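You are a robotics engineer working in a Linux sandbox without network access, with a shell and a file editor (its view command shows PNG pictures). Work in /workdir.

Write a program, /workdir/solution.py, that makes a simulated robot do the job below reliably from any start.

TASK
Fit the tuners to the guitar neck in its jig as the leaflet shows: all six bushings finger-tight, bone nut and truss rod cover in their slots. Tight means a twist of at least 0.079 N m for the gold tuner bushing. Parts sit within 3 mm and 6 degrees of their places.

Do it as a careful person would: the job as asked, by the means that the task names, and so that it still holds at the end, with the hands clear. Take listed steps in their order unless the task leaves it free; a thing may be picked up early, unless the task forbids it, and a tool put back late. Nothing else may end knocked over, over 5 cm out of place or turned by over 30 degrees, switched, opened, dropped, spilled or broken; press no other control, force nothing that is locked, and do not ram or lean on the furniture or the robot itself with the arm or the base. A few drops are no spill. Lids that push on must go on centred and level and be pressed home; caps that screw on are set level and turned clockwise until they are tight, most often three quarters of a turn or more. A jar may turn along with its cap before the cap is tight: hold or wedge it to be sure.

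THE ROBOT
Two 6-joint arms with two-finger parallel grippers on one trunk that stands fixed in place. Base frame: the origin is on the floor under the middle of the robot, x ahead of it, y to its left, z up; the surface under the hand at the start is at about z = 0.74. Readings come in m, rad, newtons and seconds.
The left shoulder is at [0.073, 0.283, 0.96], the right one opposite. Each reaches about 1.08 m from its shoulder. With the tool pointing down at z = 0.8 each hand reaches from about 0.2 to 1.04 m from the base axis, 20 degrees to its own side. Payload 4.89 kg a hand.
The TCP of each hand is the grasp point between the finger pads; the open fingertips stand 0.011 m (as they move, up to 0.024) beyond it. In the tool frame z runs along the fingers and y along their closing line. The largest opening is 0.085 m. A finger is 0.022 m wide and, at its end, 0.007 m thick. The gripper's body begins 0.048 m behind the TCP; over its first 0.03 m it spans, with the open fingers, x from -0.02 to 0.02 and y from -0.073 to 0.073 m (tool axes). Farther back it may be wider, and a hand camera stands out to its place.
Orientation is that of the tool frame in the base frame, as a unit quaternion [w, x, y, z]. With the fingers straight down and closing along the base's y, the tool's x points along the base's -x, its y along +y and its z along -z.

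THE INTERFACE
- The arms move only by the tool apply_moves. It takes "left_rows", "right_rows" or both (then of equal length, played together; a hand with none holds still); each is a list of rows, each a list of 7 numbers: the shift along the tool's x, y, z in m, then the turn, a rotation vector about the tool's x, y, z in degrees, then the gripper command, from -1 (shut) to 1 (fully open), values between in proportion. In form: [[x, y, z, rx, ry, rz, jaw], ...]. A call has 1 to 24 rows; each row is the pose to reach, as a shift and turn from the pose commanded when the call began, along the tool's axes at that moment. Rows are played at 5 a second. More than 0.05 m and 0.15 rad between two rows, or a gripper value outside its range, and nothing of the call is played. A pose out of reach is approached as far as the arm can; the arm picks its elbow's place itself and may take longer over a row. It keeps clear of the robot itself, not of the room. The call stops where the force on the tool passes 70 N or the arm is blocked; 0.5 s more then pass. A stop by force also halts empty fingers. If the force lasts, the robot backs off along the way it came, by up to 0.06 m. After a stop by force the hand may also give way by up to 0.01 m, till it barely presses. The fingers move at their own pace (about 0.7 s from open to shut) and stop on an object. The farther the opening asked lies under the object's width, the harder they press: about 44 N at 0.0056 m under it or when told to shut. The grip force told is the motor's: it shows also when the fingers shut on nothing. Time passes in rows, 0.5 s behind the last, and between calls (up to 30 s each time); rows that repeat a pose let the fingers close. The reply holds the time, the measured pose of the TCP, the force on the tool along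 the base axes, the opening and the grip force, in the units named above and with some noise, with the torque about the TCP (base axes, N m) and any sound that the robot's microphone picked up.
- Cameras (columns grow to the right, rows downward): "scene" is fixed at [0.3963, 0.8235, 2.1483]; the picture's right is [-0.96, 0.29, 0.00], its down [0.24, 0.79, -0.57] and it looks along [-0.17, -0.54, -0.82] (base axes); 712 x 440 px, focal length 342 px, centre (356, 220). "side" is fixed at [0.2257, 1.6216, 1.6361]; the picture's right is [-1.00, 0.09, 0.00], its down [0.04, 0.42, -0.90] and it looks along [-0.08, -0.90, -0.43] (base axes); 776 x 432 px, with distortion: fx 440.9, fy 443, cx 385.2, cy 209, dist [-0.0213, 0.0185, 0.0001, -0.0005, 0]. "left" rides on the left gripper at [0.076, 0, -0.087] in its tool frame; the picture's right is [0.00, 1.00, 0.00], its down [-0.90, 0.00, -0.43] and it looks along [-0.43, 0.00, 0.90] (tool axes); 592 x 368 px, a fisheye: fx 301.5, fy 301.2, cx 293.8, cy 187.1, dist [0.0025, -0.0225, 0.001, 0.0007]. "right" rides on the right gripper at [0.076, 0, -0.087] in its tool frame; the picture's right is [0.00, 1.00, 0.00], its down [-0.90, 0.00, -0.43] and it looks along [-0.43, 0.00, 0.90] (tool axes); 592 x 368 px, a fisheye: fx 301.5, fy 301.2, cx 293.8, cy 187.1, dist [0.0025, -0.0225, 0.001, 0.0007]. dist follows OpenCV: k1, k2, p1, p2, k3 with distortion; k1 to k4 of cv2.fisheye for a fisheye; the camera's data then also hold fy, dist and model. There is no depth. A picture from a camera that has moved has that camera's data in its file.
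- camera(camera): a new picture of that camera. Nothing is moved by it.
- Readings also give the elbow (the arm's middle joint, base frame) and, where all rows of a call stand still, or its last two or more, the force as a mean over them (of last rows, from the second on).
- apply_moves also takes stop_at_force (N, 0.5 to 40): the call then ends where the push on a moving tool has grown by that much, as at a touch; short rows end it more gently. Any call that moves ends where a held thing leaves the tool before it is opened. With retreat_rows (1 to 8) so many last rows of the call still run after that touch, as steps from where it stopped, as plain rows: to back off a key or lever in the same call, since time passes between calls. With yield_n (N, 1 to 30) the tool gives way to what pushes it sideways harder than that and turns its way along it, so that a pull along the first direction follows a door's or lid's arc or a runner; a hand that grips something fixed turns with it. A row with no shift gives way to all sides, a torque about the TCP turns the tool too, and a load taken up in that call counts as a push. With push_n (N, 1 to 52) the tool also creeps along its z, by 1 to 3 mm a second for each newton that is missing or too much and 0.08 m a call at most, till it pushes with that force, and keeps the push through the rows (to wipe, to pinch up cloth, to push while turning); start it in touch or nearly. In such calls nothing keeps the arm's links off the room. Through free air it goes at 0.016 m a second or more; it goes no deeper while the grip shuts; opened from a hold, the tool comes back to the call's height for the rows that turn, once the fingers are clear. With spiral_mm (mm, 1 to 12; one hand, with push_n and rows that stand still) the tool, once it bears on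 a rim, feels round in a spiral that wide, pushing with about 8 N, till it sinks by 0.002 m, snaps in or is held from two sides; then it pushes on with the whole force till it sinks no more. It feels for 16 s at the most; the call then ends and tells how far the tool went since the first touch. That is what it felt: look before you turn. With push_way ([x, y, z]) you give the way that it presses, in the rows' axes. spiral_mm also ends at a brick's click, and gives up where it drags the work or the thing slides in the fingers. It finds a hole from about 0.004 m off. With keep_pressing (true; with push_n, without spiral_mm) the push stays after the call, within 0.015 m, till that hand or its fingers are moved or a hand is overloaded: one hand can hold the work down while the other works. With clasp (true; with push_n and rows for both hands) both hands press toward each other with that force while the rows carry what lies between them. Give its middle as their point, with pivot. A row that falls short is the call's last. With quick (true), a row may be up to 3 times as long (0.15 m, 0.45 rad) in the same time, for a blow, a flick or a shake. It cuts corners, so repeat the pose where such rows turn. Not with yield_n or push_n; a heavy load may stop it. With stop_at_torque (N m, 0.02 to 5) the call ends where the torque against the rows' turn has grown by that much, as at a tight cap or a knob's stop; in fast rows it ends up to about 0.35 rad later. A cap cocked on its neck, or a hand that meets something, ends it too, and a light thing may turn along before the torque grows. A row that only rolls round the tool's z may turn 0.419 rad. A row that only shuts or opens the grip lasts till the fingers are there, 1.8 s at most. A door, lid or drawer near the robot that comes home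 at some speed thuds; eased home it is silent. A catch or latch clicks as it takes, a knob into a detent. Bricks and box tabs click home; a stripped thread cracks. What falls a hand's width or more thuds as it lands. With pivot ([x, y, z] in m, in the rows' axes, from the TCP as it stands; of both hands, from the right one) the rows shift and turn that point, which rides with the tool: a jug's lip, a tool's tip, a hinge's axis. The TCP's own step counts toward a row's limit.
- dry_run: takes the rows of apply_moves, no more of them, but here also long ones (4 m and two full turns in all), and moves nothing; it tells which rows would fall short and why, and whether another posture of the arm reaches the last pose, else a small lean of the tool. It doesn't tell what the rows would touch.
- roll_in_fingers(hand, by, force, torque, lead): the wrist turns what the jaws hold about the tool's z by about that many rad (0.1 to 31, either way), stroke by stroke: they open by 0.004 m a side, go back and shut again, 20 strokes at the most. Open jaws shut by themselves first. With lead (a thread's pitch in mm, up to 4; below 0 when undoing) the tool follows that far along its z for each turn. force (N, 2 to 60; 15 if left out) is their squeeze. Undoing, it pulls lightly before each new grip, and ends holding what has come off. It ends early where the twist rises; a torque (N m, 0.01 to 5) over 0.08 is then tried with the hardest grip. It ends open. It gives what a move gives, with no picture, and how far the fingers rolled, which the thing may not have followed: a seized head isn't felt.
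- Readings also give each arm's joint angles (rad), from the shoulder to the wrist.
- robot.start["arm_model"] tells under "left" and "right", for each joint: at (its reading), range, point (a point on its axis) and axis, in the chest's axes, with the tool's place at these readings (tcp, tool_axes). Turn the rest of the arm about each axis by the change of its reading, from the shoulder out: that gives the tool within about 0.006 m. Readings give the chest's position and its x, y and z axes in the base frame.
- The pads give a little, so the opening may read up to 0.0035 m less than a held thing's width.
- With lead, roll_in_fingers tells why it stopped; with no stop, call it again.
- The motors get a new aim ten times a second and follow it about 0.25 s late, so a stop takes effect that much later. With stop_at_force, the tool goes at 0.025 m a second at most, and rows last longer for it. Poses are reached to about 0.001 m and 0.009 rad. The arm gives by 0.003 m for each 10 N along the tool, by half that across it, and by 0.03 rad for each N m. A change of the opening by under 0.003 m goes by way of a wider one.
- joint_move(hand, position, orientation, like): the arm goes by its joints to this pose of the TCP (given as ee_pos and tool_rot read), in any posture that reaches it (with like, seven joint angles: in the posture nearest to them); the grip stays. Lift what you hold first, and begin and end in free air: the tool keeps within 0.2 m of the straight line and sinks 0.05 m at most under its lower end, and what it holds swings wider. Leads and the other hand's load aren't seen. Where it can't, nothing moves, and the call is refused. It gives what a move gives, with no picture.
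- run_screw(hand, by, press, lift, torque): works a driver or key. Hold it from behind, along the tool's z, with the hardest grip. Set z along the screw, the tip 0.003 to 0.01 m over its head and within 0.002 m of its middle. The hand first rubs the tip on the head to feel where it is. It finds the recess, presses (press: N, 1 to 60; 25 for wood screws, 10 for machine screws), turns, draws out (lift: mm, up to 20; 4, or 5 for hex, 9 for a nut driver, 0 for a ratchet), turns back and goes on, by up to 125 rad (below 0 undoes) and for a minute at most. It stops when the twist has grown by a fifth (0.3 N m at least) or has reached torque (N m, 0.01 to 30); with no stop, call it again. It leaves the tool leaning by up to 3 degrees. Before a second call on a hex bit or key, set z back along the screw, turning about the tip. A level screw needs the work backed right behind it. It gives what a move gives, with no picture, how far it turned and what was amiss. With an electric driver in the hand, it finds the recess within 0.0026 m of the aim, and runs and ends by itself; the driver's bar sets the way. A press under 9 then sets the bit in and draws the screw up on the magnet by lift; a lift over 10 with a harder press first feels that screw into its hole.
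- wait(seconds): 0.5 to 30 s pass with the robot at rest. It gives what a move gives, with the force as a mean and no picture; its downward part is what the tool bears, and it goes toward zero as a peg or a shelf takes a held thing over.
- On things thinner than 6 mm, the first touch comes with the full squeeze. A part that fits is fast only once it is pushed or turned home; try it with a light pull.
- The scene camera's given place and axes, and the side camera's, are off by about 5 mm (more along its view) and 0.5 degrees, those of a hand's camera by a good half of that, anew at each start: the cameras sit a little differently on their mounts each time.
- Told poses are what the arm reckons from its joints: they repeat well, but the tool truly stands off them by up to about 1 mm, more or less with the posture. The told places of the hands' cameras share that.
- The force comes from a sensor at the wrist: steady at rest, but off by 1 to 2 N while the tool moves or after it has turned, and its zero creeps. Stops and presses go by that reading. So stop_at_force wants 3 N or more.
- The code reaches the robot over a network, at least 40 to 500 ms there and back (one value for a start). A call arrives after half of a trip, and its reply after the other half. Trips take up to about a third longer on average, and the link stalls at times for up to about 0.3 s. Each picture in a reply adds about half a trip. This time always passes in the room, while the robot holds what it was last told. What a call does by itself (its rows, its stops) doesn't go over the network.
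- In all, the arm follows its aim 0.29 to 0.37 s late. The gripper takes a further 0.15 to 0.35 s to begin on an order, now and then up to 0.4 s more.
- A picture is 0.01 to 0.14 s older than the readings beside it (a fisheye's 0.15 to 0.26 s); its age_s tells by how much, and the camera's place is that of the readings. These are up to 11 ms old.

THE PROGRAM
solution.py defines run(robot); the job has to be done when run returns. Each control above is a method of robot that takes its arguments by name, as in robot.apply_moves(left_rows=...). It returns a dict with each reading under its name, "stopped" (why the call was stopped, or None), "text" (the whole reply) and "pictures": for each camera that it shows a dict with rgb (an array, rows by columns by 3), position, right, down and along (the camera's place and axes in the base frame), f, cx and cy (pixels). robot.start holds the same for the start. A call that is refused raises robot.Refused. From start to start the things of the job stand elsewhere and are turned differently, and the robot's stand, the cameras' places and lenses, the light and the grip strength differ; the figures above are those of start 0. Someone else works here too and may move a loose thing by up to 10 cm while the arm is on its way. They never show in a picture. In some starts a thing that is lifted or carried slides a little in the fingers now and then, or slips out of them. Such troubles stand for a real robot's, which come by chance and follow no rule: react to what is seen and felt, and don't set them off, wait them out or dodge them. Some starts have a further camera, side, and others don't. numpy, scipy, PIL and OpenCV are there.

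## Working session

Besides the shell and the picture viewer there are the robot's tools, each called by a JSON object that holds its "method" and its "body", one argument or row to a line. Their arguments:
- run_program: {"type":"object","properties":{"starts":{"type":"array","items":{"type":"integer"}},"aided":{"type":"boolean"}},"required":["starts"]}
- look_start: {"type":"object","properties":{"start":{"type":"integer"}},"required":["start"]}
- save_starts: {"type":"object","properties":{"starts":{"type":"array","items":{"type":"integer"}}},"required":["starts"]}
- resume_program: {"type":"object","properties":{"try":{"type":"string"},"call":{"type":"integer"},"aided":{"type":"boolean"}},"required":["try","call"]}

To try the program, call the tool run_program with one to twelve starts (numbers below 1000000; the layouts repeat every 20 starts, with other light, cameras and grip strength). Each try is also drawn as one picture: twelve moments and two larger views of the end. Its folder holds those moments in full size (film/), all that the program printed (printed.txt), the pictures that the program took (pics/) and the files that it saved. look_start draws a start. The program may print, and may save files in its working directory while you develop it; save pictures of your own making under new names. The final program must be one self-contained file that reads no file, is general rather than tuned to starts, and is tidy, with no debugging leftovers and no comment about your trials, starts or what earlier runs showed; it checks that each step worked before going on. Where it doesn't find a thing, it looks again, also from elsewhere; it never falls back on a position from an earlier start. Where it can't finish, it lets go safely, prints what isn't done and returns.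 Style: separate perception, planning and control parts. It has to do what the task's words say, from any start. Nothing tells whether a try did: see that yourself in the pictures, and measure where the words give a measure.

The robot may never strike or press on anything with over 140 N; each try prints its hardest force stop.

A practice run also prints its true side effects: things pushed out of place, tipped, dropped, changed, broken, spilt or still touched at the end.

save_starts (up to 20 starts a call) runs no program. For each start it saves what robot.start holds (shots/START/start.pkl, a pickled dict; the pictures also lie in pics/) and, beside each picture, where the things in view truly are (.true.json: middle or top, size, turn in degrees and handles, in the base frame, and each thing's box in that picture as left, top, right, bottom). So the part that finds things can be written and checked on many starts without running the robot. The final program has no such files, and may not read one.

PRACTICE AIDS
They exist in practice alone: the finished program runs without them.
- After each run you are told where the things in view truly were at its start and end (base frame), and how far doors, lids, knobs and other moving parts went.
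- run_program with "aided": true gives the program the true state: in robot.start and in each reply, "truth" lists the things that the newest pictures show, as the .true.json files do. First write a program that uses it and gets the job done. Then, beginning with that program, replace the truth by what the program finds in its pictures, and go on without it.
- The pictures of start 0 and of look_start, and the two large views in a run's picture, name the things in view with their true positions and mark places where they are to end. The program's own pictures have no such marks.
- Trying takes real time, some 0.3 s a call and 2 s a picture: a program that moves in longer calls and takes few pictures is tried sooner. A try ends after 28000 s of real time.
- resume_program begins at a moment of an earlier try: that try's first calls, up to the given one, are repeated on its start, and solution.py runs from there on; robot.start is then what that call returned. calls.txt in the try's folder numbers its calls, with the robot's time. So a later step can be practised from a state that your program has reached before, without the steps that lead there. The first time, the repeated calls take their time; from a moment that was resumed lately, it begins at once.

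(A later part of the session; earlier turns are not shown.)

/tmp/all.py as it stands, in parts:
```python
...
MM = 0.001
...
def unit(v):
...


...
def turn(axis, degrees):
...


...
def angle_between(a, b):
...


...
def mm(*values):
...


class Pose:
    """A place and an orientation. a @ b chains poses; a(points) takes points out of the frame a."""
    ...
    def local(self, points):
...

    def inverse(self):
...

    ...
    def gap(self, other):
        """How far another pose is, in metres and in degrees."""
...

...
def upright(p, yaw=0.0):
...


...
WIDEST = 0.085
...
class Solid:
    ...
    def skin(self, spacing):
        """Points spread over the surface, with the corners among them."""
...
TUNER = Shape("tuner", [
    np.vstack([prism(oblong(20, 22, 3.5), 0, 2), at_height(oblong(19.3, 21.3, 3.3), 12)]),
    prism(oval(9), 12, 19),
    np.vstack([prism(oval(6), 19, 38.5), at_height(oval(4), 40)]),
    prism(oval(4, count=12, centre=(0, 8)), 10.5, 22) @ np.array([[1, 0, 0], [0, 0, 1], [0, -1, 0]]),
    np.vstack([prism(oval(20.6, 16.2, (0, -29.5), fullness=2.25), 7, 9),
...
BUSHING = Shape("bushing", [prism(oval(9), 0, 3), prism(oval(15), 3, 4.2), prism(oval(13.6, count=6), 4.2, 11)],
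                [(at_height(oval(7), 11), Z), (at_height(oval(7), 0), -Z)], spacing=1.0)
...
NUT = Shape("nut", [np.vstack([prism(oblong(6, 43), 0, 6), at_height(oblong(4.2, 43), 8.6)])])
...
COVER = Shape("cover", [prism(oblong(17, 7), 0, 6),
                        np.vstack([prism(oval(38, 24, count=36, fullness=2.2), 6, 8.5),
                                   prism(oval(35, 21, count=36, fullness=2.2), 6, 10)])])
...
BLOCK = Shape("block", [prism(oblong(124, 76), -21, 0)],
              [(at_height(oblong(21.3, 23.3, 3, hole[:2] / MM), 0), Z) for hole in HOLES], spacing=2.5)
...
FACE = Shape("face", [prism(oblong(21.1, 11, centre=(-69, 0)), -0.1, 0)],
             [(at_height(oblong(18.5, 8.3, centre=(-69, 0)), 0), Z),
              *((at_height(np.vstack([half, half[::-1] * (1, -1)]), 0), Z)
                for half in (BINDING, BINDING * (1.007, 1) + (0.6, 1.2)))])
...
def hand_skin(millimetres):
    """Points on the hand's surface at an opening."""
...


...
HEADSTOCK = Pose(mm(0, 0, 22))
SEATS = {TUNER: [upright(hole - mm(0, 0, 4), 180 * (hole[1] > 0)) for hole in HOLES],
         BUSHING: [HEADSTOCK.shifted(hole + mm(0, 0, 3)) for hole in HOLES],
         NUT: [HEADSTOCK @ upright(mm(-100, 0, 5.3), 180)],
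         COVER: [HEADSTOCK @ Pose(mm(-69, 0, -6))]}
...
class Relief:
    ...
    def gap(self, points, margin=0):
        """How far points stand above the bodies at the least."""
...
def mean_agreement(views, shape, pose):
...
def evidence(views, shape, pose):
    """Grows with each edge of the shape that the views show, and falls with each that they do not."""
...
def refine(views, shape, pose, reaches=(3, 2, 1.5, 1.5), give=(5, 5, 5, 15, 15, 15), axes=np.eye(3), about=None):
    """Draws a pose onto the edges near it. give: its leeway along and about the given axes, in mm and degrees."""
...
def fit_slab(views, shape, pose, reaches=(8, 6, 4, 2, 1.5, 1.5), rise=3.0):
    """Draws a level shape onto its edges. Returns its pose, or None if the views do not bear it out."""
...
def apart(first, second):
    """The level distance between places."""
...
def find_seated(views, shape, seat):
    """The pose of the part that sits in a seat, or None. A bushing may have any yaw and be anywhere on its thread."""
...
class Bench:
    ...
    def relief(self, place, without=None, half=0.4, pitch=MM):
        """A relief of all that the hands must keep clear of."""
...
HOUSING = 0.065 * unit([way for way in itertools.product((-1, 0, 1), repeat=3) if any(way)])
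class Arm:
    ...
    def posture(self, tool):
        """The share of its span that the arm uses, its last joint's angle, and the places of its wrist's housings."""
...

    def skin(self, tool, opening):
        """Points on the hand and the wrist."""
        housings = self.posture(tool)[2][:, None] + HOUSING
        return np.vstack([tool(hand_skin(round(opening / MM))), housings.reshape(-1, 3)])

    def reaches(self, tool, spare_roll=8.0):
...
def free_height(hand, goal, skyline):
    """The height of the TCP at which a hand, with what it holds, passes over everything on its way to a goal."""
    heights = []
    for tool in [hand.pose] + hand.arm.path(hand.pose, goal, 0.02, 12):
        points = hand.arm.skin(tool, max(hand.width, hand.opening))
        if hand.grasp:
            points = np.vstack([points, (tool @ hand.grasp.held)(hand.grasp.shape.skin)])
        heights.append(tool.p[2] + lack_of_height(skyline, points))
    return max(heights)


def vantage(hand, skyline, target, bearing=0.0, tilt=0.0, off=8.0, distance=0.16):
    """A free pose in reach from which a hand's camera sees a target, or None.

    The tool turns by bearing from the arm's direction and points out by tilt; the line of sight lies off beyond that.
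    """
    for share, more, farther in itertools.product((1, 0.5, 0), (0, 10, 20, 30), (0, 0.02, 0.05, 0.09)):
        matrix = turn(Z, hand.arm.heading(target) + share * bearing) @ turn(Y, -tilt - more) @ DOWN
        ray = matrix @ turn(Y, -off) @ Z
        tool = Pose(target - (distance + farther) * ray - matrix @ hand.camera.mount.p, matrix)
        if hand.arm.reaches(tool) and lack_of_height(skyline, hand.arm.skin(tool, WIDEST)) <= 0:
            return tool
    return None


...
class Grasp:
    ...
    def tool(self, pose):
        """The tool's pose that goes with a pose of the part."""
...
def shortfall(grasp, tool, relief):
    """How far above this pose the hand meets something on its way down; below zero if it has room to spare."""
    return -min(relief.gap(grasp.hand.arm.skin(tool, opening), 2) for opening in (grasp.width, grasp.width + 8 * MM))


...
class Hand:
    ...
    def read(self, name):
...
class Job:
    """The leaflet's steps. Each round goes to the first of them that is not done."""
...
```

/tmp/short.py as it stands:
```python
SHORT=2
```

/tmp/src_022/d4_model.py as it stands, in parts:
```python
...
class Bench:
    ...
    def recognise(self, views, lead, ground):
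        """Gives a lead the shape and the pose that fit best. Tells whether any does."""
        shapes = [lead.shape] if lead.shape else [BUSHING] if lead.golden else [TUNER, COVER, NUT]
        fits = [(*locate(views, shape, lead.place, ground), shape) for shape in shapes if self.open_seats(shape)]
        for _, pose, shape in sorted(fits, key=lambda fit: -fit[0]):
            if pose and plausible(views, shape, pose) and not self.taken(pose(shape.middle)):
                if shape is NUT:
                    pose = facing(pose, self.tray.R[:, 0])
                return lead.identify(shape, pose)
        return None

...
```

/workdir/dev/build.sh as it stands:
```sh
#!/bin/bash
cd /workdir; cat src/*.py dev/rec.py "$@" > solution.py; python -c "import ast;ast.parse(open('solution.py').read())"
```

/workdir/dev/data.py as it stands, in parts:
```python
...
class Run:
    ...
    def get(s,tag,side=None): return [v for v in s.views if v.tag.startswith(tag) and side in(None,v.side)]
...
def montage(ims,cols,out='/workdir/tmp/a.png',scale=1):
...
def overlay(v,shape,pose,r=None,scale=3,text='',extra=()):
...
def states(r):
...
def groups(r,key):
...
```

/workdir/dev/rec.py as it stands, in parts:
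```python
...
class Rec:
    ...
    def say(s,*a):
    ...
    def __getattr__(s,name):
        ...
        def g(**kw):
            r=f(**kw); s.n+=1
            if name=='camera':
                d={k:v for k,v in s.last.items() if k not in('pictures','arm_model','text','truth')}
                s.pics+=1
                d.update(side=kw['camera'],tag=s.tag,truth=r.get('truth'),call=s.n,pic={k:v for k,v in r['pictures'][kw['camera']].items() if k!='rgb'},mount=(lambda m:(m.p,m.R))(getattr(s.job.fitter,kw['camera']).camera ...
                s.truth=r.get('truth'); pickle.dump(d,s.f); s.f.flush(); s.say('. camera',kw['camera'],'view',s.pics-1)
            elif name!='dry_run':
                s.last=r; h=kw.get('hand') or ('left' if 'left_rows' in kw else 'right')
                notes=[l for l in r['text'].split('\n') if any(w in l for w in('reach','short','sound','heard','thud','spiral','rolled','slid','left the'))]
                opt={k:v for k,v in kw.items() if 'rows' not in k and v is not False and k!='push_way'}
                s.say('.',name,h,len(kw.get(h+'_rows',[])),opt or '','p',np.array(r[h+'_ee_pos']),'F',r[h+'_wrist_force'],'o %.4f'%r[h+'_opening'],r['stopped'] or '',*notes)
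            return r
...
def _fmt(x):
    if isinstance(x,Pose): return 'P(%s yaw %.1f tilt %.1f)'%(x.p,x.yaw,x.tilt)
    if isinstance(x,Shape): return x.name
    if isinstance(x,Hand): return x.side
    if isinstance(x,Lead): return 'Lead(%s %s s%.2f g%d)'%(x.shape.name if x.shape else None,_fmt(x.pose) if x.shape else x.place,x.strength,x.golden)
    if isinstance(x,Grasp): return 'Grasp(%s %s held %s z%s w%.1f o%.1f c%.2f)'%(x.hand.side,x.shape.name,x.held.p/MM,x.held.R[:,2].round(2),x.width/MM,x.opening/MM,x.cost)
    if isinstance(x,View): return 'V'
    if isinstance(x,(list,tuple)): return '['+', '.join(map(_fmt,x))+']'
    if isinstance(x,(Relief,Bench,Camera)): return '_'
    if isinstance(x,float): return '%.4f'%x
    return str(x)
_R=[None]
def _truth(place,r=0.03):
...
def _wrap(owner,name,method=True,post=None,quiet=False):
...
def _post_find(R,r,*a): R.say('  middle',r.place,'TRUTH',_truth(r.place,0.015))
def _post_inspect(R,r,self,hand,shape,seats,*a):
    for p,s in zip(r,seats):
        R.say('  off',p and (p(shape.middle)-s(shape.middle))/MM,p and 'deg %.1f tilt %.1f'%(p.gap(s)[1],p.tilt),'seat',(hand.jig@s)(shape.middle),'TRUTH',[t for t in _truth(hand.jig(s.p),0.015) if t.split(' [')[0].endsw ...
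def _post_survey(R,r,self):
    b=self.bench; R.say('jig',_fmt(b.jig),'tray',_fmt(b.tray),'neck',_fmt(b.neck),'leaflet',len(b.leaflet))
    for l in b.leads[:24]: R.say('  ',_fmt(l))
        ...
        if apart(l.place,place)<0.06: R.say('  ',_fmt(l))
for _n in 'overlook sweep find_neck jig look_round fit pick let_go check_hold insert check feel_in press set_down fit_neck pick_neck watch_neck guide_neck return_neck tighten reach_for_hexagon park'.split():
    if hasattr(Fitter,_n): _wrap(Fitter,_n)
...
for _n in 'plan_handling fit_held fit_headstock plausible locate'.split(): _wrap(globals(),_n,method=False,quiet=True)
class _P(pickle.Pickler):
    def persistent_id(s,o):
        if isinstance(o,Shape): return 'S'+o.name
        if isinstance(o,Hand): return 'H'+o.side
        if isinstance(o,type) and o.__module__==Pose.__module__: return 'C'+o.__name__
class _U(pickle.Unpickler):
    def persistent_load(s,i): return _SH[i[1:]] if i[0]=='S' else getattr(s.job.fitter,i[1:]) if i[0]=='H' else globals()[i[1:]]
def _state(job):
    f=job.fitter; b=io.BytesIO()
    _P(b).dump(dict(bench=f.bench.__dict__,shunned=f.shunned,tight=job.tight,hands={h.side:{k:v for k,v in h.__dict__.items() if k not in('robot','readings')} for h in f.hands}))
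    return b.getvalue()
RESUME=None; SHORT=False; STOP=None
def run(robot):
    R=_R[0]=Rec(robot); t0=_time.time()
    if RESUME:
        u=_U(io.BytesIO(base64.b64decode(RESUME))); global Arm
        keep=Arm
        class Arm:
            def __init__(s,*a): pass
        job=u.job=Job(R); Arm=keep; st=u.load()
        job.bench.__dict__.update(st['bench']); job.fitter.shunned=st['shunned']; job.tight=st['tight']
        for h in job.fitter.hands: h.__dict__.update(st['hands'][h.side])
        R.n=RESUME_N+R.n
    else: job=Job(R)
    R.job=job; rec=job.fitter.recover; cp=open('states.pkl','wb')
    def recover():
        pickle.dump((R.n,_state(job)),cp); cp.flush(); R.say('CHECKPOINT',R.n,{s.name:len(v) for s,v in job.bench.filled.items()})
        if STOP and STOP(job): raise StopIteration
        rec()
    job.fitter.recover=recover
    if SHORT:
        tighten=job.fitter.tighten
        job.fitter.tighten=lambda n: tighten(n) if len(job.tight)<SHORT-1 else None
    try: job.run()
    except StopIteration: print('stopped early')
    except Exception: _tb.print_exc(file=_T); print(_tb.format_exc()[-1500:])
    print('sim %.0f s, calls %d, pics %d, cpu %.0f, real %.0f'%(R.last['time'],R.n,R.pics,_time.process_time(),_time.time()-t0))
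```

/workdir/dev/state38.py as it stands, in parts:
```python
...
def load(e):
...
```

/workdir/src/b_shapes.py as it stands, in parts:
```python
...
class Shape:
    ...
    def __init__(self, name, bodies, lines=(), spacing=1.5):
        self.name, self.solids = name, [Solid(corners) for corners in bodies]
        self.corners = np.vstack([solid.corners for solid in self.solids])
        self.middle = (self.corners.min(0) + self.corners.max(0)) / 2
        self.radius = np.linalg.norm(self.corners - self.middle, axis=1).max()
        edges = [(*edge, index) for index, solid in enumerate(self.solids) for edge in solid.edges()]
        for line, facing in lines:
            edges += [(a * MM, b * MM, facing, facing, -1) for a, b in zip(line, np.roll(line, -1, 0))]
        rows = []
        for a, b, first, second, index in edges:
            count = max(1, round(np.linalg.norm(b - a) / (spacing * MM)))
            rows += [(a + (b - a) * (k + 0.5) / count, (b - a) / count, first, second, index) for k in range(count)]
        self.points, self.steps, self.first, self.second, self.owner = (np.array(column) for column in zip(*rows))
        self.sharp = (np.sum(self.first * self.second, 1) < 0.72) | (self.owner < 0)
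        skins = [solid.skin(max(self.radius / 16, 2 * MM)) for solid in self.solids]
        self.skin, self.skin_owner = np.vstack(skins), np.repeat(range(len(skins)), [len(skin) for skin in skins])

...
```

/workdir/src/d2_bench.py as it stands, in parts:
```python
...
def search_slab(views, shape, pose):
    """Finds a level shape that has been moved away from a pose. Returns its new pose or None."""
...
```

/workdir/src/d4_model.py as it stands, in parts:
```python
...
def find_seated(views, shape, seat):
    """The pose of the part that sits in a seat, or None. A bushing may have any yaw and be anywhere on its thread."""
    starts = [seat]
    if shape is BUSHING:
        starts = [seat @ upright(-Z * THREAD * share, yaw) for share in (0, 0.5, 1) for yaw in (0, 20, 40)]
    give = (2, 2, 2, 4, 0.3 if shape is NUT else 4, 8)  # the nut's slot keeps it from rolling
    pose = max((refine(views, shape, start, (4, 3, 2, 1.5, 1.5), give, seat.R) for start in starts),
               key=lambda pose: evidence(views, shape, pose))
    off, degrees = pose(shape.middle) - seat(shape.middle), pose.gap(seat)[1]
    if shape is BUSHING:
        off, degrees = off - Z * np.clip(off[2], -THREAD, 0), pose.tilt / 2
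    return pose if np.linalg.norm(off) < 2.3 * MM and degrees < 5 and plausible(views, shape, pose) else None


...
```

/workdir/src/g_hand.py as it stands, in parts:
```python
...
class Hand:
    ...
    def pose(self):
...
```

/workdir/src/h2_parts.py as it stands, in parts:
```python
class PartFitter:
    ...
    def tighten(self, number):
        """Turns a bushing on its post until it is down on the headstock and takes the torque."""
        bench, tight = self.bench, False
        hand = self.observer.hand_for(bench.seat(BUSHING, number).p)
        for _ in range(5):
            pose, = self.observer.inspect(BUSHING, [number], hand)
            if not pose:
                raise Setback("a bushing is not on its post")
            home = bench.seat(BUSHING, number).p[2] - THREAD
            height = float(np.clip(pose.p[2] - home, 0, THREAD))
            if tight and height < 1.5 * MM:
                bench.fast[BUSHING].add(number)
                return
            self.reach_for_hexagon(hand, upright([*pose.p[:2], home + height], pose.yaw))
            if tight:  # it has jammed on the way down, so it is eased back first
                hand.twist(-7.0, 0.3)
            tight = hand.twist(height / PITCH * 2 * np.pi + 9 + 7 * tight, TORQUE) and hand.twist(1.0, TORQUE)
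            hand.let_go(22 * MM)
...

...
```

```bash
cd /workdir; python - <<'EOF'
def sub(path, old, new, count=1):
    s=open(path).read(); assert old in s, (path, old); open(path,'w').write(s.replace(old,new,count))
sub('src/e_arm.py','''    def skin(self, tool, opening):
        """Points on the hand and the wrist."""
        housings = self.posture(tool)[2][:, None] + HOUSING
        return np.vstack([tool(hand_skin(round(opening / MM))), housings.reshape(-1, 3)])
''','''    def skin(self, tool, *openings):
        """Points on the wrist, and on the hand at each of the openings."""
        housings = self.posture(tool)[2][:, None] + HOUSING
        return np.vstack([housings.reshape(-1, 3), *(tool(hand_skin(round(opening / MM))) for opening in openings)])
''')
sub('src/f_plan.py','hand.arm.skin(tool, max(hand.width, hand.opening))','hand.arm.skin(tool, hand.width, hand.opening)')
sub('src/f_plan.py','hand.arm.skin(tool, WIDEST)) <= 0','hand.arm.skin(tool, hand.opening, WIDEST)) <= 0')
sub('src/f_plan.py','''    return -min(relief.gap(grasp.hand.arm.skin(tool, opening), 2) for opening in (grasp.width, grasp.width + 8 * MM))
''','''    return -relief.gap(grasp.hand.arm.skin(tool, grasp.width, grasp.width + 8 * MM), 2)
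''')
s=open('dev/rec.py').read()
s=s.replace("getattr(s.job.fitter,kw['camera'])","getattr(s.job.observer,kw['camera'])")
s=s.replace("x.strength,x.golden)","x.strength,x.kind[0].name)").replace("s%.2f g%d)","s%.2f %s)")
a=s.index('def _post_inspect'); b=s.index('def _post_survey')
s=s[:a]+'''def _post_inspect(R,r,self,shape,numbers,*a):
    for p,n in zip(r,numbers):
        s=self.bench.seat(shape,n)
        R.say('  off',n,p and (p(shape.middle)-s(shape.middle))/MM,p and 'deg %.1f tilt %.1f'%(p.gap(s)[1],p.tilt),'seat',s(shape.middle),'TRUTH',[t for t in _truth(s.p,0.015) if t.split(' [')[0].endswith(shape.name) or shape.name+' ' in t and (shape is BUSHING or 'bushing' not in t)])
def _post_jig(R,r,self,*a): R.say('  jig',_fmt(self.bench.jig))
'''+s[b:]
a=s.index("for _n in 'overlook"); b=s.index('class _P(')
s=s[:a]+'''for _o,_ns in((Observer,'overlook sweep find_neck calibrate look_round'),(PartFitter,'fetch pick insert feel_in set_down recover press tighten reach_for_hexagon'),(NeckFitter,'advance find_seat locate pick watch lower lies_right put_back recover'),(Hand,'let_go')):
    for _n in _ns.split(): _wrap(_o,_n)
_wrap(Observer,'find',post=_post_find); _wrap(Observer,'inspect',post=_post_inspect); _wrap(Observer,'survey',post=_post_survey); _wrap(Bench,'study',post=_post_study); _wrap(Observer,'measure_jig',post=_post_jig)
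for _n in 'plan_handling fit_headstock fit_fretboard fit_slab plausible locate'.split(): _wrap(globals(),_n,method=False,quiet=True)
'''+s[b:]
s=s.replace("getattr(s.job.fitter,i[1:])","getattr(s.job.observer,i[1:])")
a=s.index('def _state')
s=s[:a]+'''def _state(job):
    f=job.observer; b=io.BytesIO()
    _P(b).dump(dict(bench=f.bench.__dict__,parts=dict(shunned=job.parts.shunned,origin=job.parts.origin),observer=dict(sweeps=f.sweeps,gauge=f.gauge),hands={h.side:{k:v for k,v in h.__dict__.items() if k not in('robot','readings')} for h in f.hands}))
    return b.getvalue()
RESUME=None; SHORT=False; STOP=None; SETUP=None
def run(robot):
    R=_R[0]=Rec(robot); t0=_time.time()
    if RESUME:
        u=_U(io.BytesIO(base64.b64decode(RESUME))); global Arm
        keep=Arm
        class Arm:
            def __init__(s,*a): pass
        job=u.job=Job(R); Arm=keep; st=u.load(); bench=job.observer.bench
        for k in('filled','fast'): getattr(bench,k).update(st['bench'].pop(k))
        bench.__dict__.update(st['bench']); job.parts.__dict__.update(st['parts']); job.observer.__dict__.update(st['observer'])
        for h in job.observer.hands: h.__dict__.update(st['hands'][h.side])
        R.n=RESUME_N+R.n
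    else: job=Job(R)
    R.job=job; rec=job.recover; cp=open('states.pkl','wb'); bench=job.observer.bench
    def recover():
        pickle.dump((R.n,_state(job)),cp); cp.flush(); R.say('CHECKPOINT',R.n,{s.name:(len(v),len(bench.fast[s])) for s,v in bench.filled.items()})
        if STOP and STOP(job): raise StopIteration
        return rec()
    job.recover=recover
    if SHORT:
        tighten=job.parts.tighten
        job.parts.tighten=lambda n: tighten(n) if len(bench.fast[BUSHING])<SHORT-1 else bench.fast[BUSHING].add(n)
    if SETUP: SETUP(job,R)
    try: job.run()
    except StopIteration: print('stopped early')
    except Exception: _tb.print_exc(file=_T); print(_tb.format_exc()[-1500:])
    print('sim %.0f s, calls %d, pics %d, cpu %.0f, real %.0f'%(R.last['time'],R.n,R.pics,_time.process_time(),_time.time()-t0))
'''
open('dev/rec.py','w').write(s)
EOF
cat > /tmp/undef.py <<'EOF'
"""crude undefined / unused name check"""
import ast,sys,builtins,re
src=open(sys.argv[1]).read(); t=ast.parse(src)
defined=set(dir(builtins))
for n in ast.walk(t):
    if isinstance(n,(ast.FunctionDef,ast.ClassDef)): defined.add(n.name)
    elif isinstance(n,ast.Name) and isinstance(n.ctx,ast.Store): defined.add(n.id)
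    elif isinstance(n,ast.arg): defined.add(n.arg)
    elif isinstance(n,(ast.Import,ast.ImportFrom)): defined|={a.asname or a.name for a in n.names}
    elif isinstance(n,ast.ExceptHandler) and n.name: defined.add(n.name)
print('undefined',{n.id for n in ast.walk(t) if isinstance(n,ast.Name) and n.id not in defined})
used={n.id for n in ast.walk(t) if isinstance(n,ast.Name) and isinstance(n.ctx,ast.Load)}|{n.attr for n in ast.walk(t) if isinstance(n,ast.Attribute) and isinstance(n.ctx,ast.Load)}
names={n.name for n in ast.walk(t) if isinstance(n,(ast.FunctionDef,ast.ClassDef))}|{n.id for n in ast.walk(t) if isinstance(n,ast.Name) and isinstance(n.ctx,ast.Store)}|{n.attr for n in ast.walk(t) if isinstance(n,ast.Attribute) and isinstance(n.ctx,ast.Store)}|{n.arg for n in ast.walk(t) if isinstance(n,ast.arg)}
print('unused',{n for n in names-used if not n.startswith('_')})
attrs={n.attr for n in ast.walk(t) if isinstance(n,ast.Attribute) and isinstance(n.value,(ast.Name,ast.Attribute)) and (getattr(n.value,'id',None) or n.value.attr) in('self','hand','bench','observer','grasp','lead','arm','view','seating')}
print('attrs?',attrs-names)
EOF
cat src/*.py > /tmp/all.py; python /tmp/undef.py /tmp/all.py
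cat > /tmp/s1.py <<'EOF'
exec(open('/workdir/dev/data.py').read())
import collections
# jig refit from inspect views with the default reaches, and find_seated on all seats
res=collections.defaultdict(list)
for f in sorted(glob.glob('/workdir/runs/022_start*')):
    r=Run(f); S=states(r)
    if len(S)<8: continue
    G=groups(r,lambda v:v.tag.endswith('/inspect'))
    for g in G:
        call=g[0].d['call']; b=S[max(n for n in S if n<=call)]
        shape=next(s for s in (TUNER,BUSHING,NUT,COVER) if len(b.filled[s])<len(SEATS[s]) or s is COVER)
        if not b.neck_fitted: shape=TUNER
        if 'tighten' in g[0].tag: shape=BUSHING
        sh,off=(FACE,HEADSTOCK) if b.neck_fitted else (BLOCK,Pose())
        a=fit_slab(g,sh,b.jig@off,(4,3,2,1.5,1.5)); d=fit_slab(g,sh,b.jig@off@upright(mm(2,-1.5,0),1))
        res[sh.name].append((a.gap(d)[0]/MM,a.gap(d)[1]) if a and d else (9,9))
        jig=(a or b.jig@off)@off.inverse()
        T=g[-1].truth or []
        for n,seat in enumerate(SEATS[shape]):
            s=jig@seat; m=s(shape.middle)
            ts=[t for t in T if (t['name'].endswith(shape.name) or shape.name+' ' in t['name'] and (shape is BUSHING or 'bushing' not in t['name'])) and 'jig' not in t['name'] and np.linalg.norm(np.array(t['centre'])[:2]-m[:2])<0.003 and t.get('tilt',0)<8]
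            p=find_seated(g,shape,s)
            key=(shape.name,'there' if ts else 'empty','found' if p else 'none'); res[key].append(1)
            if bool(ts)!=bool(p): print(r.start,call,key,n,ts and ts[0]['centre'],m,n in b.filled[shape])
            if ts and p and shape is BUSHING: res['bz'].append((p(shape.middle)[2]-ts[0]['centre'][2])/MM)
for k,v in res.items():
    v=np.array(v); print(k,len(v), np.percentile(v,[0,5,50,95,100],axis=0).T if isinstance(k,str) else '')
EOF
time python /tmp/s1.py
```

```text
undefined set()
unused set()
attrs? set()
20 158 ('tuner', 'there', 'none') 1 [0.766, -0.044, 0.789] [ 0.765 -0.043  0.789] True
20 352 ('bushing', 'empty', 'found') 1 [] [ 0.781 -0.043  0.806] False
20 482 ('bushing', 'empty', 'found') 2 [] [ 0.824 -0.007  0.806] False
21 135 ('tuner', 'there', 'none') 1 [0.666, 0.006, 0.789] [0.666 0.005 0.791] True
22 169 ('tuner', 'there', 'none') 1 [0.616, -0.094, 0.789] [ 0.616 -0.095  0.79 ] True
24 157 ('tuner', 'there', 'none') 1 [0.666, 0.056, 0.789] [0.665 0.056 0.789] True
26 184 ('tuner', 'there', 'none') 1 [0.666, 0.056, 0.789] [0.665 0.056 0.79 ] True
29 175 ('tuner', 'there', 'none') 1 [0.616, -0.094, 0.789] [ 0.616 -0.094  0.789] True
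30 189 ('tuner', 'there', 'none') 1 [0.616, -0.045, 0.789] [ 0.616 -0.043  0.79 ] True
31 200 ('tuner', 'there', 'none') 1 [0.666, 0.006, 0.789] [0.666 0.006 0.79 ] True
31 564 ('nut', 'empty', 'found') 0 [] [ 0.701 -0.056  0.806] False
36 235 ('tuner', 'there', 'none') 1 [0.663, -0.043, 0.789] [ 0.665 -0.044  0.789] False
36 382 ('tuner', 'there', 'none') 0 [0.732, -0.044, 0.789] [ 0.734 -0.043  0.789] True
37 193 ('tuner', 'there', 'none') 1 [0.616, -0.093, 0.789] [ 0.615 -0.094  0.789] True
block 69 [[0.001 0.005 0.012 9.    9.   ]
 [0.    0.001 0.005 9.    9.   ]]
('tuner', 'there', 'found') 208 
('tuner', 'empty', 'none') 195 
('tuner', 'there', 'none') 11 
face 66 [[0.004 0.008 0.033 9.    9.   ]
 [0.001 0.002 0.016 9.    9.   ]]
('bushing', 'there', 'found') 171 
bz 171 [-0.847 -0.351  0.536  3.693  7.002]
('bushing', 'empty', 'none') 163 
('bushing', 'empty', 'found') 2 
('nut', 'there', 'found') 6 
('cover', 'there', 'found') 3 
('nut', 'empty', 'found') 1 
real	1m6.785s
user	1m5.227s
sys	0m0.944s
```

```bash
cd /workdir; cat > /tmp/s2.py <<'EOF'
exec(open('/workdir/dev/data.py').read())
ims=[]
for f in sorted(glob.glob('/workdir/runs/022_start*')):
    r=Run(f); S=states(r)
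    if len(S)<8: continue
    G=groups(r,lambda v:v.tag.endswith('/inspect'))
    for g in G:
        call=g[0].d['call']; b=S[max(n for n in S if n<=call)]
        sh,off=(FACE,HEADSTOCK) if b.neck_fitted else (BLOCK,Pose())
        a=fit_slab(g,sh,b.jig@off,(4,3,2,1.5,1.5)); d=fit_slab(g,sh,b.jig@off@upright(mm(2,-1.5,0),1))
        if not(a and d) or a.gap(d)[0]>0.3*MM: print(r.start,call,sh.name,'a',a and (a.p-(b.jig@off).p)/MM,'d',d and (d.p-(b.jig@off).p)/MM, a and mean_agreement(g,sh,a))
        jig=(d or a or b.jig@off)@off.inverse()
        if not b.neck_fitted: continue
        T=g[-1].truth or []
        axis=g[0].tool.R@turn(Y,-12)@Z
        for n,seat in enumerate(SEATS[BUSHING]):
            s=jig@seat; m=s(BUSHING.middle)
            ts=[t for t in T if 'bushing' in t['name'] and np.linalg.norm(np.array(t['centre'])[:2]-m[:2])<0.003]
            central=angle_between(axis,m-g[0].pose.p)<3
            if not ts and r.start!=20: continue
            p=find_seated(g,BUSHING,s)
            if p and (not ts or abs(p(BUSHING.middle)[2]-ts[0]['centre'][2])>1.5*MM):
                print(r.start,call,n,'central' if central else '',p(BUSHING.middle),ts and (ts[0]['centre'],ts[0]['tilt']),mean_agreement(g,BUSHING,p))
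                if len(ims)<32: ims+=[overlay(v,BUSHING,p,r=28,text='%d %d'%(r.start,call)) for v in g[:2]]
        if (r.start,call)==(31,564):
            p=find_seated(g,NUT,jig@SEATS[NUT][0]); print([t for t in T if 'nut' in t['name']]); ims+=[overlay(v,NUT,p,r=56,scale=1.5) for v in g[:2]]
montage(ims,8)
EOF
python /tmp/s2.py
```

```text
20 247 0 central [ 0.821 -0.043  0.803] ([0.821, -0.044, 0.798], 0) 0.5031663336074387
20 352 face a None d None None
20 352 1 central [ 0.78  -0.044  0.802] ([0.779, -0.044, 0.806], 17) 0.48515654689753746
20 393 face a None d None None
20 450 face a None d None None
20 482 face a None d None None
20 482 2 central [ 0.825 -0.008  0.804] [] 0.309871311301537
20 563 face a None d None None
20 614 face a None d None None
21 324 0 central [0.721 0.005 0.805] ([0.72, 0.006, 0.798], 0) 0.5070956282197584
21 409 0  [0.721 0.005 0.8  ] ([0.72, 0.006, 0.798], 0) 0.6319744161689639
21 463 0  [0.721 0.005 0.8  ] ([0.72, 0.006, 0.798], 0) 0.5513691778782709
21 485 0  [0.721 0.005 0.8  ] ([0.72, 0.006, 0.798], 0) 0.6239656128198333
21 508 0  [0.721 0.006 0.8  ] ([0.72, 0.006, 0.798], 0) 0.5231905494084347
21 508 1  [0.679 0.005 0.806] ([0.679, 0.006, 0.804], 0) 0.6342002860122836
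21 572 0  [0.72  0.006 0.8  ] ([0.72, 0.006, 0.798], 0) 0.6074203507739871
22 266 0 central [ 0.671 -0.095  0.804] ([0.671, -0.094, 0.798], 0) 0.44569999178222475
24 254 0 central [0.721 0.056 0.804] ([0.721, 0.056, 0.798], 0) 0.4706259219388728
24 457 2  [0.722 0.095 0.802] ([0.721, 0.094, 0.804], 0) 0.5892518434648308
26 285 face a [-0.897  0.185  0.201] d [-1.157  0.217  0.359] 0.5328958346830784
26 285 0 central [0.72  0.056 0.805] ([0.72, 0.056, 0.798], 0) 0.48725613692882125
26 393 0  [0.72  0.056 0.8  ] ([0.721, 0.056, 0.798], 0) 0.5434329820238903
26 441 face a [-0.18  -0.083  0.115] d [-0.057 -0.241 -0.133] 0.5301474638100974
29 334 0 central [ 0.671 -0.094  0.804] ([0.67, -0.094, 0.798], 0) 0.4998101235112117
30 304 0 central [ 0.672 -0.043  0.805] ([0.671, -0.044, 0.798], 0) 0.4932691617807822
31 336 0 central [0.721 0.006 0.804] ([0.721, 0.006, 0.798], 0) 0.5178243352902928
31 535 0  [0.722 0.006 0.8  ] ([0.721, 0.006, 0.798], 0) 0.535687715441943
[{'name': 'slotted bone nut', 'centre': [0.708, -0.056, 0.805], 'size': [0.006, 0.043, 0.009], 'yaw': -90.0, 'tilt': 0, 'foot_top_z': [0.8, 0.809]}]
36 161 block a None d None None
36 210 block a None d None None
36 235 block a [-2.974  0.196 -0.157] d None 0.39551144658316995
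36 258 block a None d None None
36 307 block a None d None None
36 334 block a [-3.41  -0.102 -0.099] d None 0.47722392568473293
36 359 block a None d None None
36 382 block a [-2.713  0.178 -0.314] d None 0.3781654715196167
36 406 block a [-3.272  0.083  0.102] d None 0.4140472502175949
36 430 block a [-3.122 -0.088 -0.157] d None 0.4376966650051173
36 456 block a [-3.212  0.177  0.046] d None 0.41621538690838805
36 479 block a None d None None
37 478 0 central [ 0.671 -0.094  0.804] ([0.671, -0.094, 0.798], 0) 0.44668373154238045
```

View /workdir/tmp/a.png

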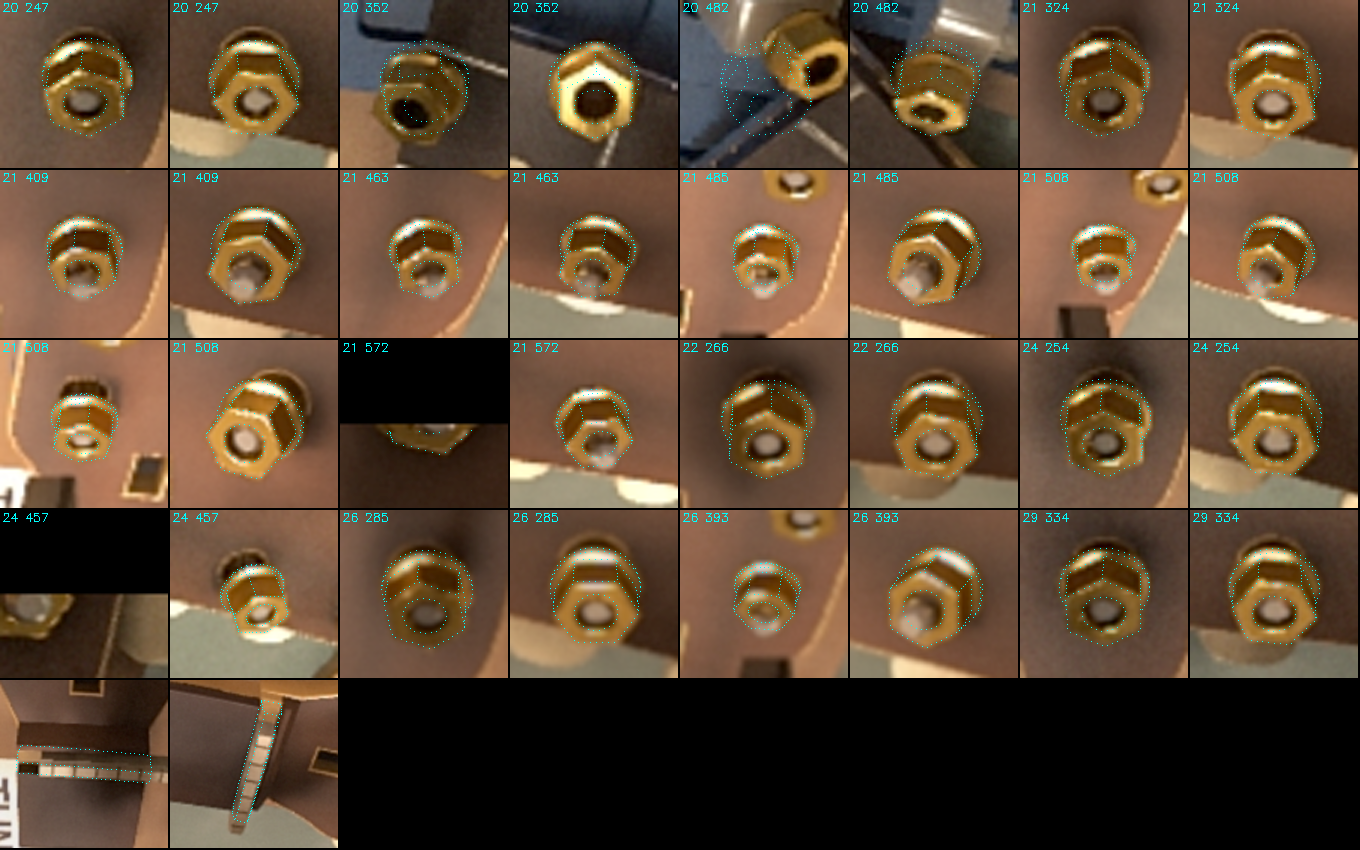

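```bash
cd /workdir; python - <<'EOF'
def sub(path, old, new, count=1):
    s=open(path).read(); assert old in s, (path, old); open(path,'w').write(s.replace(old,new,count))
sub('src/d4_model.py','''    give = (2, 2, 2, 4, 0.3 if''','''    if shape is NUT:
        starts = [seat @ Pose(Y * along) for along in mm(0, -3.5, 3.5, -7, 7)]
    give = (2, 2, 2, 4, 0.3 if''')
EOF
cat > /tmp/s3.py <<'EOF'
exec(open('/workdir/dev/data.py').read())
rng=np.random.default_rng(0)
for f in sorted(glob.glob('/workdir/runs/02[12]_start*')):
    r=Run(f); S=states(r)
    if len(S)<8: continue
    G=groups(r,lambda v:v.tag.endswith('/inspect'))
    G=[g[i:i+2] for g in G for i in range(0,len(g),2) if len(g)%2==0]
    for g in G:
        call=g[0].d['call']; b=S[max(n for n in S if n<=call)]
        if not b.neck_fitted: continue
        d=fit_slab(g,FACE,b.jig@HEADSTOCK)
        if not d: continue
        jig=d@HEADSTOCK.inverse(); T=g[-1].truth or []; axis=g[0].tool.R@turn(Y,-12)@Z
        s=jig@SEATS[NUT][0]
        if angle_between(axis,s(NUT.middle)-g[0].pose.p)<4:
            p=find_seated(g,NUT,s); t=[t for t in T if 'nut' in t['name']]
            ev=[evidence(g,NUT,refine(g,NUT,s@Pose(Y*a),(4,3,2,1.5,1.5),(2,2,2,4,.3,8),s.R)) for a in mm(-7,-3.5,0,3.5,7)]
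            print(r.start,call,'nut',bool(p),t and (s.local(t[0]['centre'])-NUT.middle)/MM,t and t[0]['tilt'],np.round(ev))
        s=jig@SEATS[BUSHING][0]
        if 'tighten' in g[0].tag and angle_between(axis,s(BUSHING.middle)-g[0].pose.p)<4:
            p=find_seated(g,BUSHING,s); t=[t for t in T if 'bushing' in t['name'] and apart(t['centre'],s.p)<0.004]
            print(r.start,call,'bushing',p and t and (p(BUSHING.middle)-t[0]['centre'])/MM,t and t[0]['centre'][2])
    # moved jig, from high views
    for v in [v for v in r.views if v.tag.endswith(('look_round','sweep'))][::5]:
        call=v.d['call']; b=S[max(n for n in S if n<=max(call,sorted(S)[1]))]
        sh,off=(FACE,HEADSTOCK) if b.neck_fitted else (BLOCK,Pose()); true=b.jig@off
        if unit(v.pose.p-true.p)[2]<0.85 or r.start in(20,36): continue
        t=time.time(); p=search_slab([v],sh,true@upright(rng.uniform(-1,1,3)*(0.05,0.05,0),rng.uniform(-10,10)))
        print('   search',r.start,sh.name,p and np.round([p.gap(true)[0]/MM,p.gap(true)[1]],1),'%.1fs'%(time.time()-t))
EOF
python /tmp/s3.py
```

```text
Traceback (most recent call last):
  File "/tmp/s3.py", line 4, in <module>
    r=Run(f); S=states(r)
  File "<string>", line 14, in __init__
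FileNotFoundError: [Errno 2] No such file or directory: '/workdir/runs/021_start38/log.pkl'
```

```bash
cd /workdir; sed -i 's/02\[12\]_start/022_start/' /tmp/s3.py; python /tmp/s3.py
```

```text
20 251 bushing [-0.405 -0.313 -0.821] 0.804
20 263 bushing [ 0.123 -0.131 -0.613] 0.798
21 328 bushing [ 0.377 -0.945  0.934] 0.804
21 340 bushing [ 0.663 -0.433  1.552] 0.798
21 572 nut True [-0.863 -1.058 -1.268] 0 [ 63.  88. 276.  80.  47.]
   search 21 block [4.4 0.8] 0.1s
   search 21 face [29.6  1.3] 0.1s
   search 21 face [17.1  2. ] 0.1s
22 270 bushing [-0.793 -1.147  0.188] 0.804
22 282 bushing [-0.116 -1.005  0.535] 0.798
22 461 nut True [-1.106  1.861 -0.082] 0 [ 50.  88. 259. 261.  76.]
   search 22 block [3.4 0.1] 0.1s
24 258 bushing [-0.222  0.172 -0.187] 0.804
24 270 bushing [-0.299 -0.054 -0.018] 0.798
24 457 nut True [-0.364 -1.004  0.228] 0 [216. 294. 295.  82.  37.]
   search 24 block [3.1 0.1] 0.1s
26 289 bushing [ 0.309 -0.042  0.809] 0.804
26 301 bushing [ 0.584 -0.139  1.131] 0.798
26 441 nut True [-0.94   0.484 -0.509] 0 [ 59.  95. 275. 282.  78.]
   search 26 block [3.3 0.3] 0.1s
   search 26 face None 0.1s
29 338 bushing [-0.239 -0.269  0.555] 0.804
29 350 bushing [ 0.086 -0.083  0.325] 0.798
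29 510 nut True [-0.276  0.78  -0.481] 0 [ 74. 111. 287.  95.  99.]
   search 29 block [4.1 0.4] 0.1s
   search 29 block [0.9 0.1] 0.1s
30 308 bushing [-0.113  0.912  0.703] 0.804
30 320 bushing [0.415 0.554 0.594] 0.798
   search 30 block [5.6 0.1] 0.1s
   search 30 face None 0.1s
   search 30 face None 0.1s
   search 30 face None 0.1s
31 340 bushing [0.509 0.294 0.336] 0.804
31 352 bushing [0.421 0.046 0.923] 0.798
31 564 nut False [-0.185  7.054 -0.591] 0 [ 43.  89. 202. 112. 290.]
   search 31 block [2.5 0.1] 0.1s
   search 31 block [0.9 0.3] 0.1s
37 482 bushing [-0.344 -0.195  0.262] 0.804
37 494 bushing [-0.293 -0.17   0.276] 0.798
37 680 nut True [-0.131 -0.113 -0.409] 0 [172. 261. 267.  63.  20.]
   search 37 block [4.3 0.2] 0.1s
   search 37 block [1.4 0.9] 0.1s
```

```bash
cd /workdir; cat > /tmp/s4.py <<'EOF'
exec(open('/workdir/dev/data.py').read())
rng=np.random.default_rng(0)
for f in sorted(glob.glob('/workdir/runs/022_start*')):
    r=Run(f); S=states(r)
    if len(S)<8 or r.start in(20,36): continue
    G=groups(r,lambda v:v.tag.endswith('/jig'))
    G=[g[i:i+3] for g in G for i in range(0,len(g),3) if len(g)%3==0]
    G+=[g[:2] for g in groups(r,lambda v:v.tag.endswith('insert/inspect'))[-4:]]
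    out=[]
    for g in G:
        call=g[0].d['call']; b=S[min([n for n in S if n>=call] or [max(S)])]
        sh,off=(FACE,HEADSTOCK) if b.neck_fitted else (BLOCK,Pose()); true=fit_slab(g,sh,b.jig@off)
        if not true: continue
        g=sorted(g,key=lambda v:-unit(v.pose.p-true.p)[2])
        for k in range(2):
            p=search_slab(g,sh,true@upright(rng.uniform(-1,1,3)*(0.03,0.03,0),rng.uniform(-10,10)))
            out.append('%s%d:%s'%(sh.name[0],len(g),p and '%.1f(%.2f)'%(p.gap(true)[0]/MM,mean_agreement(g,sh,p))))
    print(r.start,*out)
EOF
python /tmp/s4.py
```

```text
21 b3:0.0(0.74) b3:0.0(0.74) f3:None f3:None f3:None f3:None f2:0.0(0.55) f2:None f2:0.0(0.54) f2:None f2:None f2:None f2:None f2:0.0(0.60)
22 b3:0.0(0.74) b3:0.0(0.74) f3:19.0(0.36) f3:19.5(0.36) f3:None f3:None f2:0.0(0.57) f2:None f2:None f2:None f2:None f2:0.5(0.57) f2:None f2:242.3(0.39)
24 b3:0.0(0.73) b3:0.0(0.73) f3:19.3(0.36) f3:19.2(0.36) f3:None f3:None f2:None f2:None f2:None f2:None f2:None f2:None f2:0.5(0.53) f2:0.1(0.54)
26 b3:0.0(0.73) b3:0.0(0.73) f3:19.2(0.35) f3:19.3(0.35) f3:None f3:None f2:None f2:None f2:None f2:None f2:None f2:None f2:0.1(0.51) f2:0.1(0.51)
29 b3:0.0(0.74) b3:0.0(0.74) f3:19.4(0.37) f3:None f3:None f3:None f2:None f2:None f2:None f2:None f2:0.0(0.59) f2:3.2(0.44) f2:None f2:0.0(0.48)
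30 b3:0.0(0.69) b3:0.0(0.69) f3:None f3:19.6(0.36) f3:None f3:None f2:0.7(0.54) f2:None f2:None f2:None f2:None f2:0.1(0.54) f2:None f2:None
31 b3:0.0(0.75) b3:0.0(0.75) f3:None f3:None f3:None f3:None f2:0.0(0.54) f2:None f2:None f2:None f2:None f2:None f2:0.0(0.57) f2:0.0(0.57)
37 b3:0.0(0.72) b3:0.0(0.72) f3:None f3:19.7(0.36) f3:None f3:None f2:None f2:0.0(0.55) f2:None f2:None f2:0.0(0.58) f2:0.4(0.58) f2:None f2:None
```

```bash
cd /workdir; python - <<'EOF'
def sub(path, old, new, count=1):
    s=open(path).read(); assert old in s, (path, old); open(path,'w').write(s.replace(old,new,count))
sub('src/b_shapes.py','''        self.middle = (self.corners.min(0) + self.corners.max(0)) / 2
        self.radius = np.linalg.norm(self.corners - self.middle, axis=1).max()
''','''        extent = np.vstack([self.corners, *(line * MM for line, _ in lines)])
        self.middle = (extent.min(0) + extent.max(0)) / 2
        self.radius = np.linalg.norm(extent - self.middle, axis=1).max()
''')
sub('src/h2_parts.py','height < 1.5 * MM','height < 2.2 * MM')
EOF
python /tmp/s4.py; python /tmp/s3.py | grep search
```

```text
21 b3:0.0(0.74) b3:0.0(0.74) f3:0.0(0.59) f3:0.0(0.59) f3:0.0(0.58) f3:10.0(0.37) f2:0.0(0.55) f2:0.0(0.55) f2:0.0(0.54) f2:0.2(0.53) f2:0.0(0.59) f2:None f2:11.8(0.35) f2:0.0(0.60)
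22 b3:0.0(0.74) b3:0.0(0.74) f3:0.0(0.57) f3:0.0(0.57) f3:0.0(0.59) f3:0.0(0.59) f2:0.0(0.57) f2:0.0(0.57) f2:0.0(0.55) f2:0.0(0.55) f2:None f2:0.0(0.59) f2:None f2:None
24 b3:0.0(0.73) b3:0.0(0.73) f3:0.0(0.58) f3:0.0(0.58) f3:0.0(0.57) f3:0.0(0.57) f2:0.4(0.58) f2:0.0(0.57) f2:None f2:0.0(0.56) f2:0.0(0.58) f2:0.1(0.57) f2:0.1(0.54) f2:0.1(0.54)
26 b3:0.0(0.73) b3:0.0(0.73) f3:0.0(0.56) f3:0.1(0.57) f3:0.0(0.57) f3:0.0(0.57) f2:0.0(0.54) f2:9.9(0.37) f2:0.1(0.51) f2:0.0(0.52) f2:0.1(0.56) f2:0.1(0.56) f2:0.5(0.51) f2:0.2(0.51)
29 b3:0.0(0.74) b3:0.0(0.74) f3:0.0(0.58) f3:0.0(0.58) f3:0.0(0.59) f3:0.0(0.59) f2:0.0(0.55) f2:0.0(0.55) f2:0.1(0.53) f2:0.0(0.56) f2:0.1(0.60) f2:0.0(0.60) f2:None f2:0.0(0.48)
30 b3:0.0(0.69) b3:0.0(0.69) f3:0.0(0.59) f3:0.0(0.59) f3:0.0(0.58) f3:0.0(0.58) f2:0.1(0.58) f2:0.0(0.57) f2:0.0(0.57) f2:0.0(0.57) f2:0.0(0.53) f2:0.0(0.54) f2:0.0(0.56) f2:3.4(0.37)
31 b3:0.0(0.75) b3:0.0(0.75) f3:0.0(0.57) f3:0.0(0.57) f3:0.0(0.57) f3:0.0(0.57) f2:0.2(0.54) f2:None f2:0.1(0.54) f2:0.0(0.54) f2:0.2(0.57) f2:0.1(0.58) f2:0.1(0.57) f2:0.1(0.58)
37 b3:0.0(0.72) b3:0.0(0.72) f3:0.0(0.57) f3:0.0(0.57) f3:1.1(0.48) f3:0.0(0.58) f2:0.0(0.55) f2:0.0(0.55) f2:0.0(0.55) f2:0.0(0.55) f2:0.0(0.58) f2:0.0(0.58) f2:0.1(0.45) f2:0.3(0.39)
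   search 21 block [4.4 0.8] 0.2s
   search 21 face [34.7  1.2] 0.2s
   search 21 face [35.9  1.8] 0.3s
   search 22 block [3.4 0.1] 0.2s
   search 24 block [3.1 0.1] 0.1s
   search 26 block [3.3 0.3] 0.2s
   search 26 face [5.8 0.4] 0.2s
   search 29 block [4.1 0.4] 0.1s
   search 29 block [0.9 0.1] 0.1s
   search 30 block [5.6 0.1] 0.2s
   search 30 face [0.7 0.3] 0.2s
   search 30 face [4.1 0.8] 0.2s
   search 30 face [13.9 10. ] 0.2s
   search 31 block [2.5 0.1] 0.1s
   search 31 block [0.9 0.3] 0.2s
   search 37 block [4.3 0.2] 0.2s
   search 37 block [1.4 0.9] 0.1s
```

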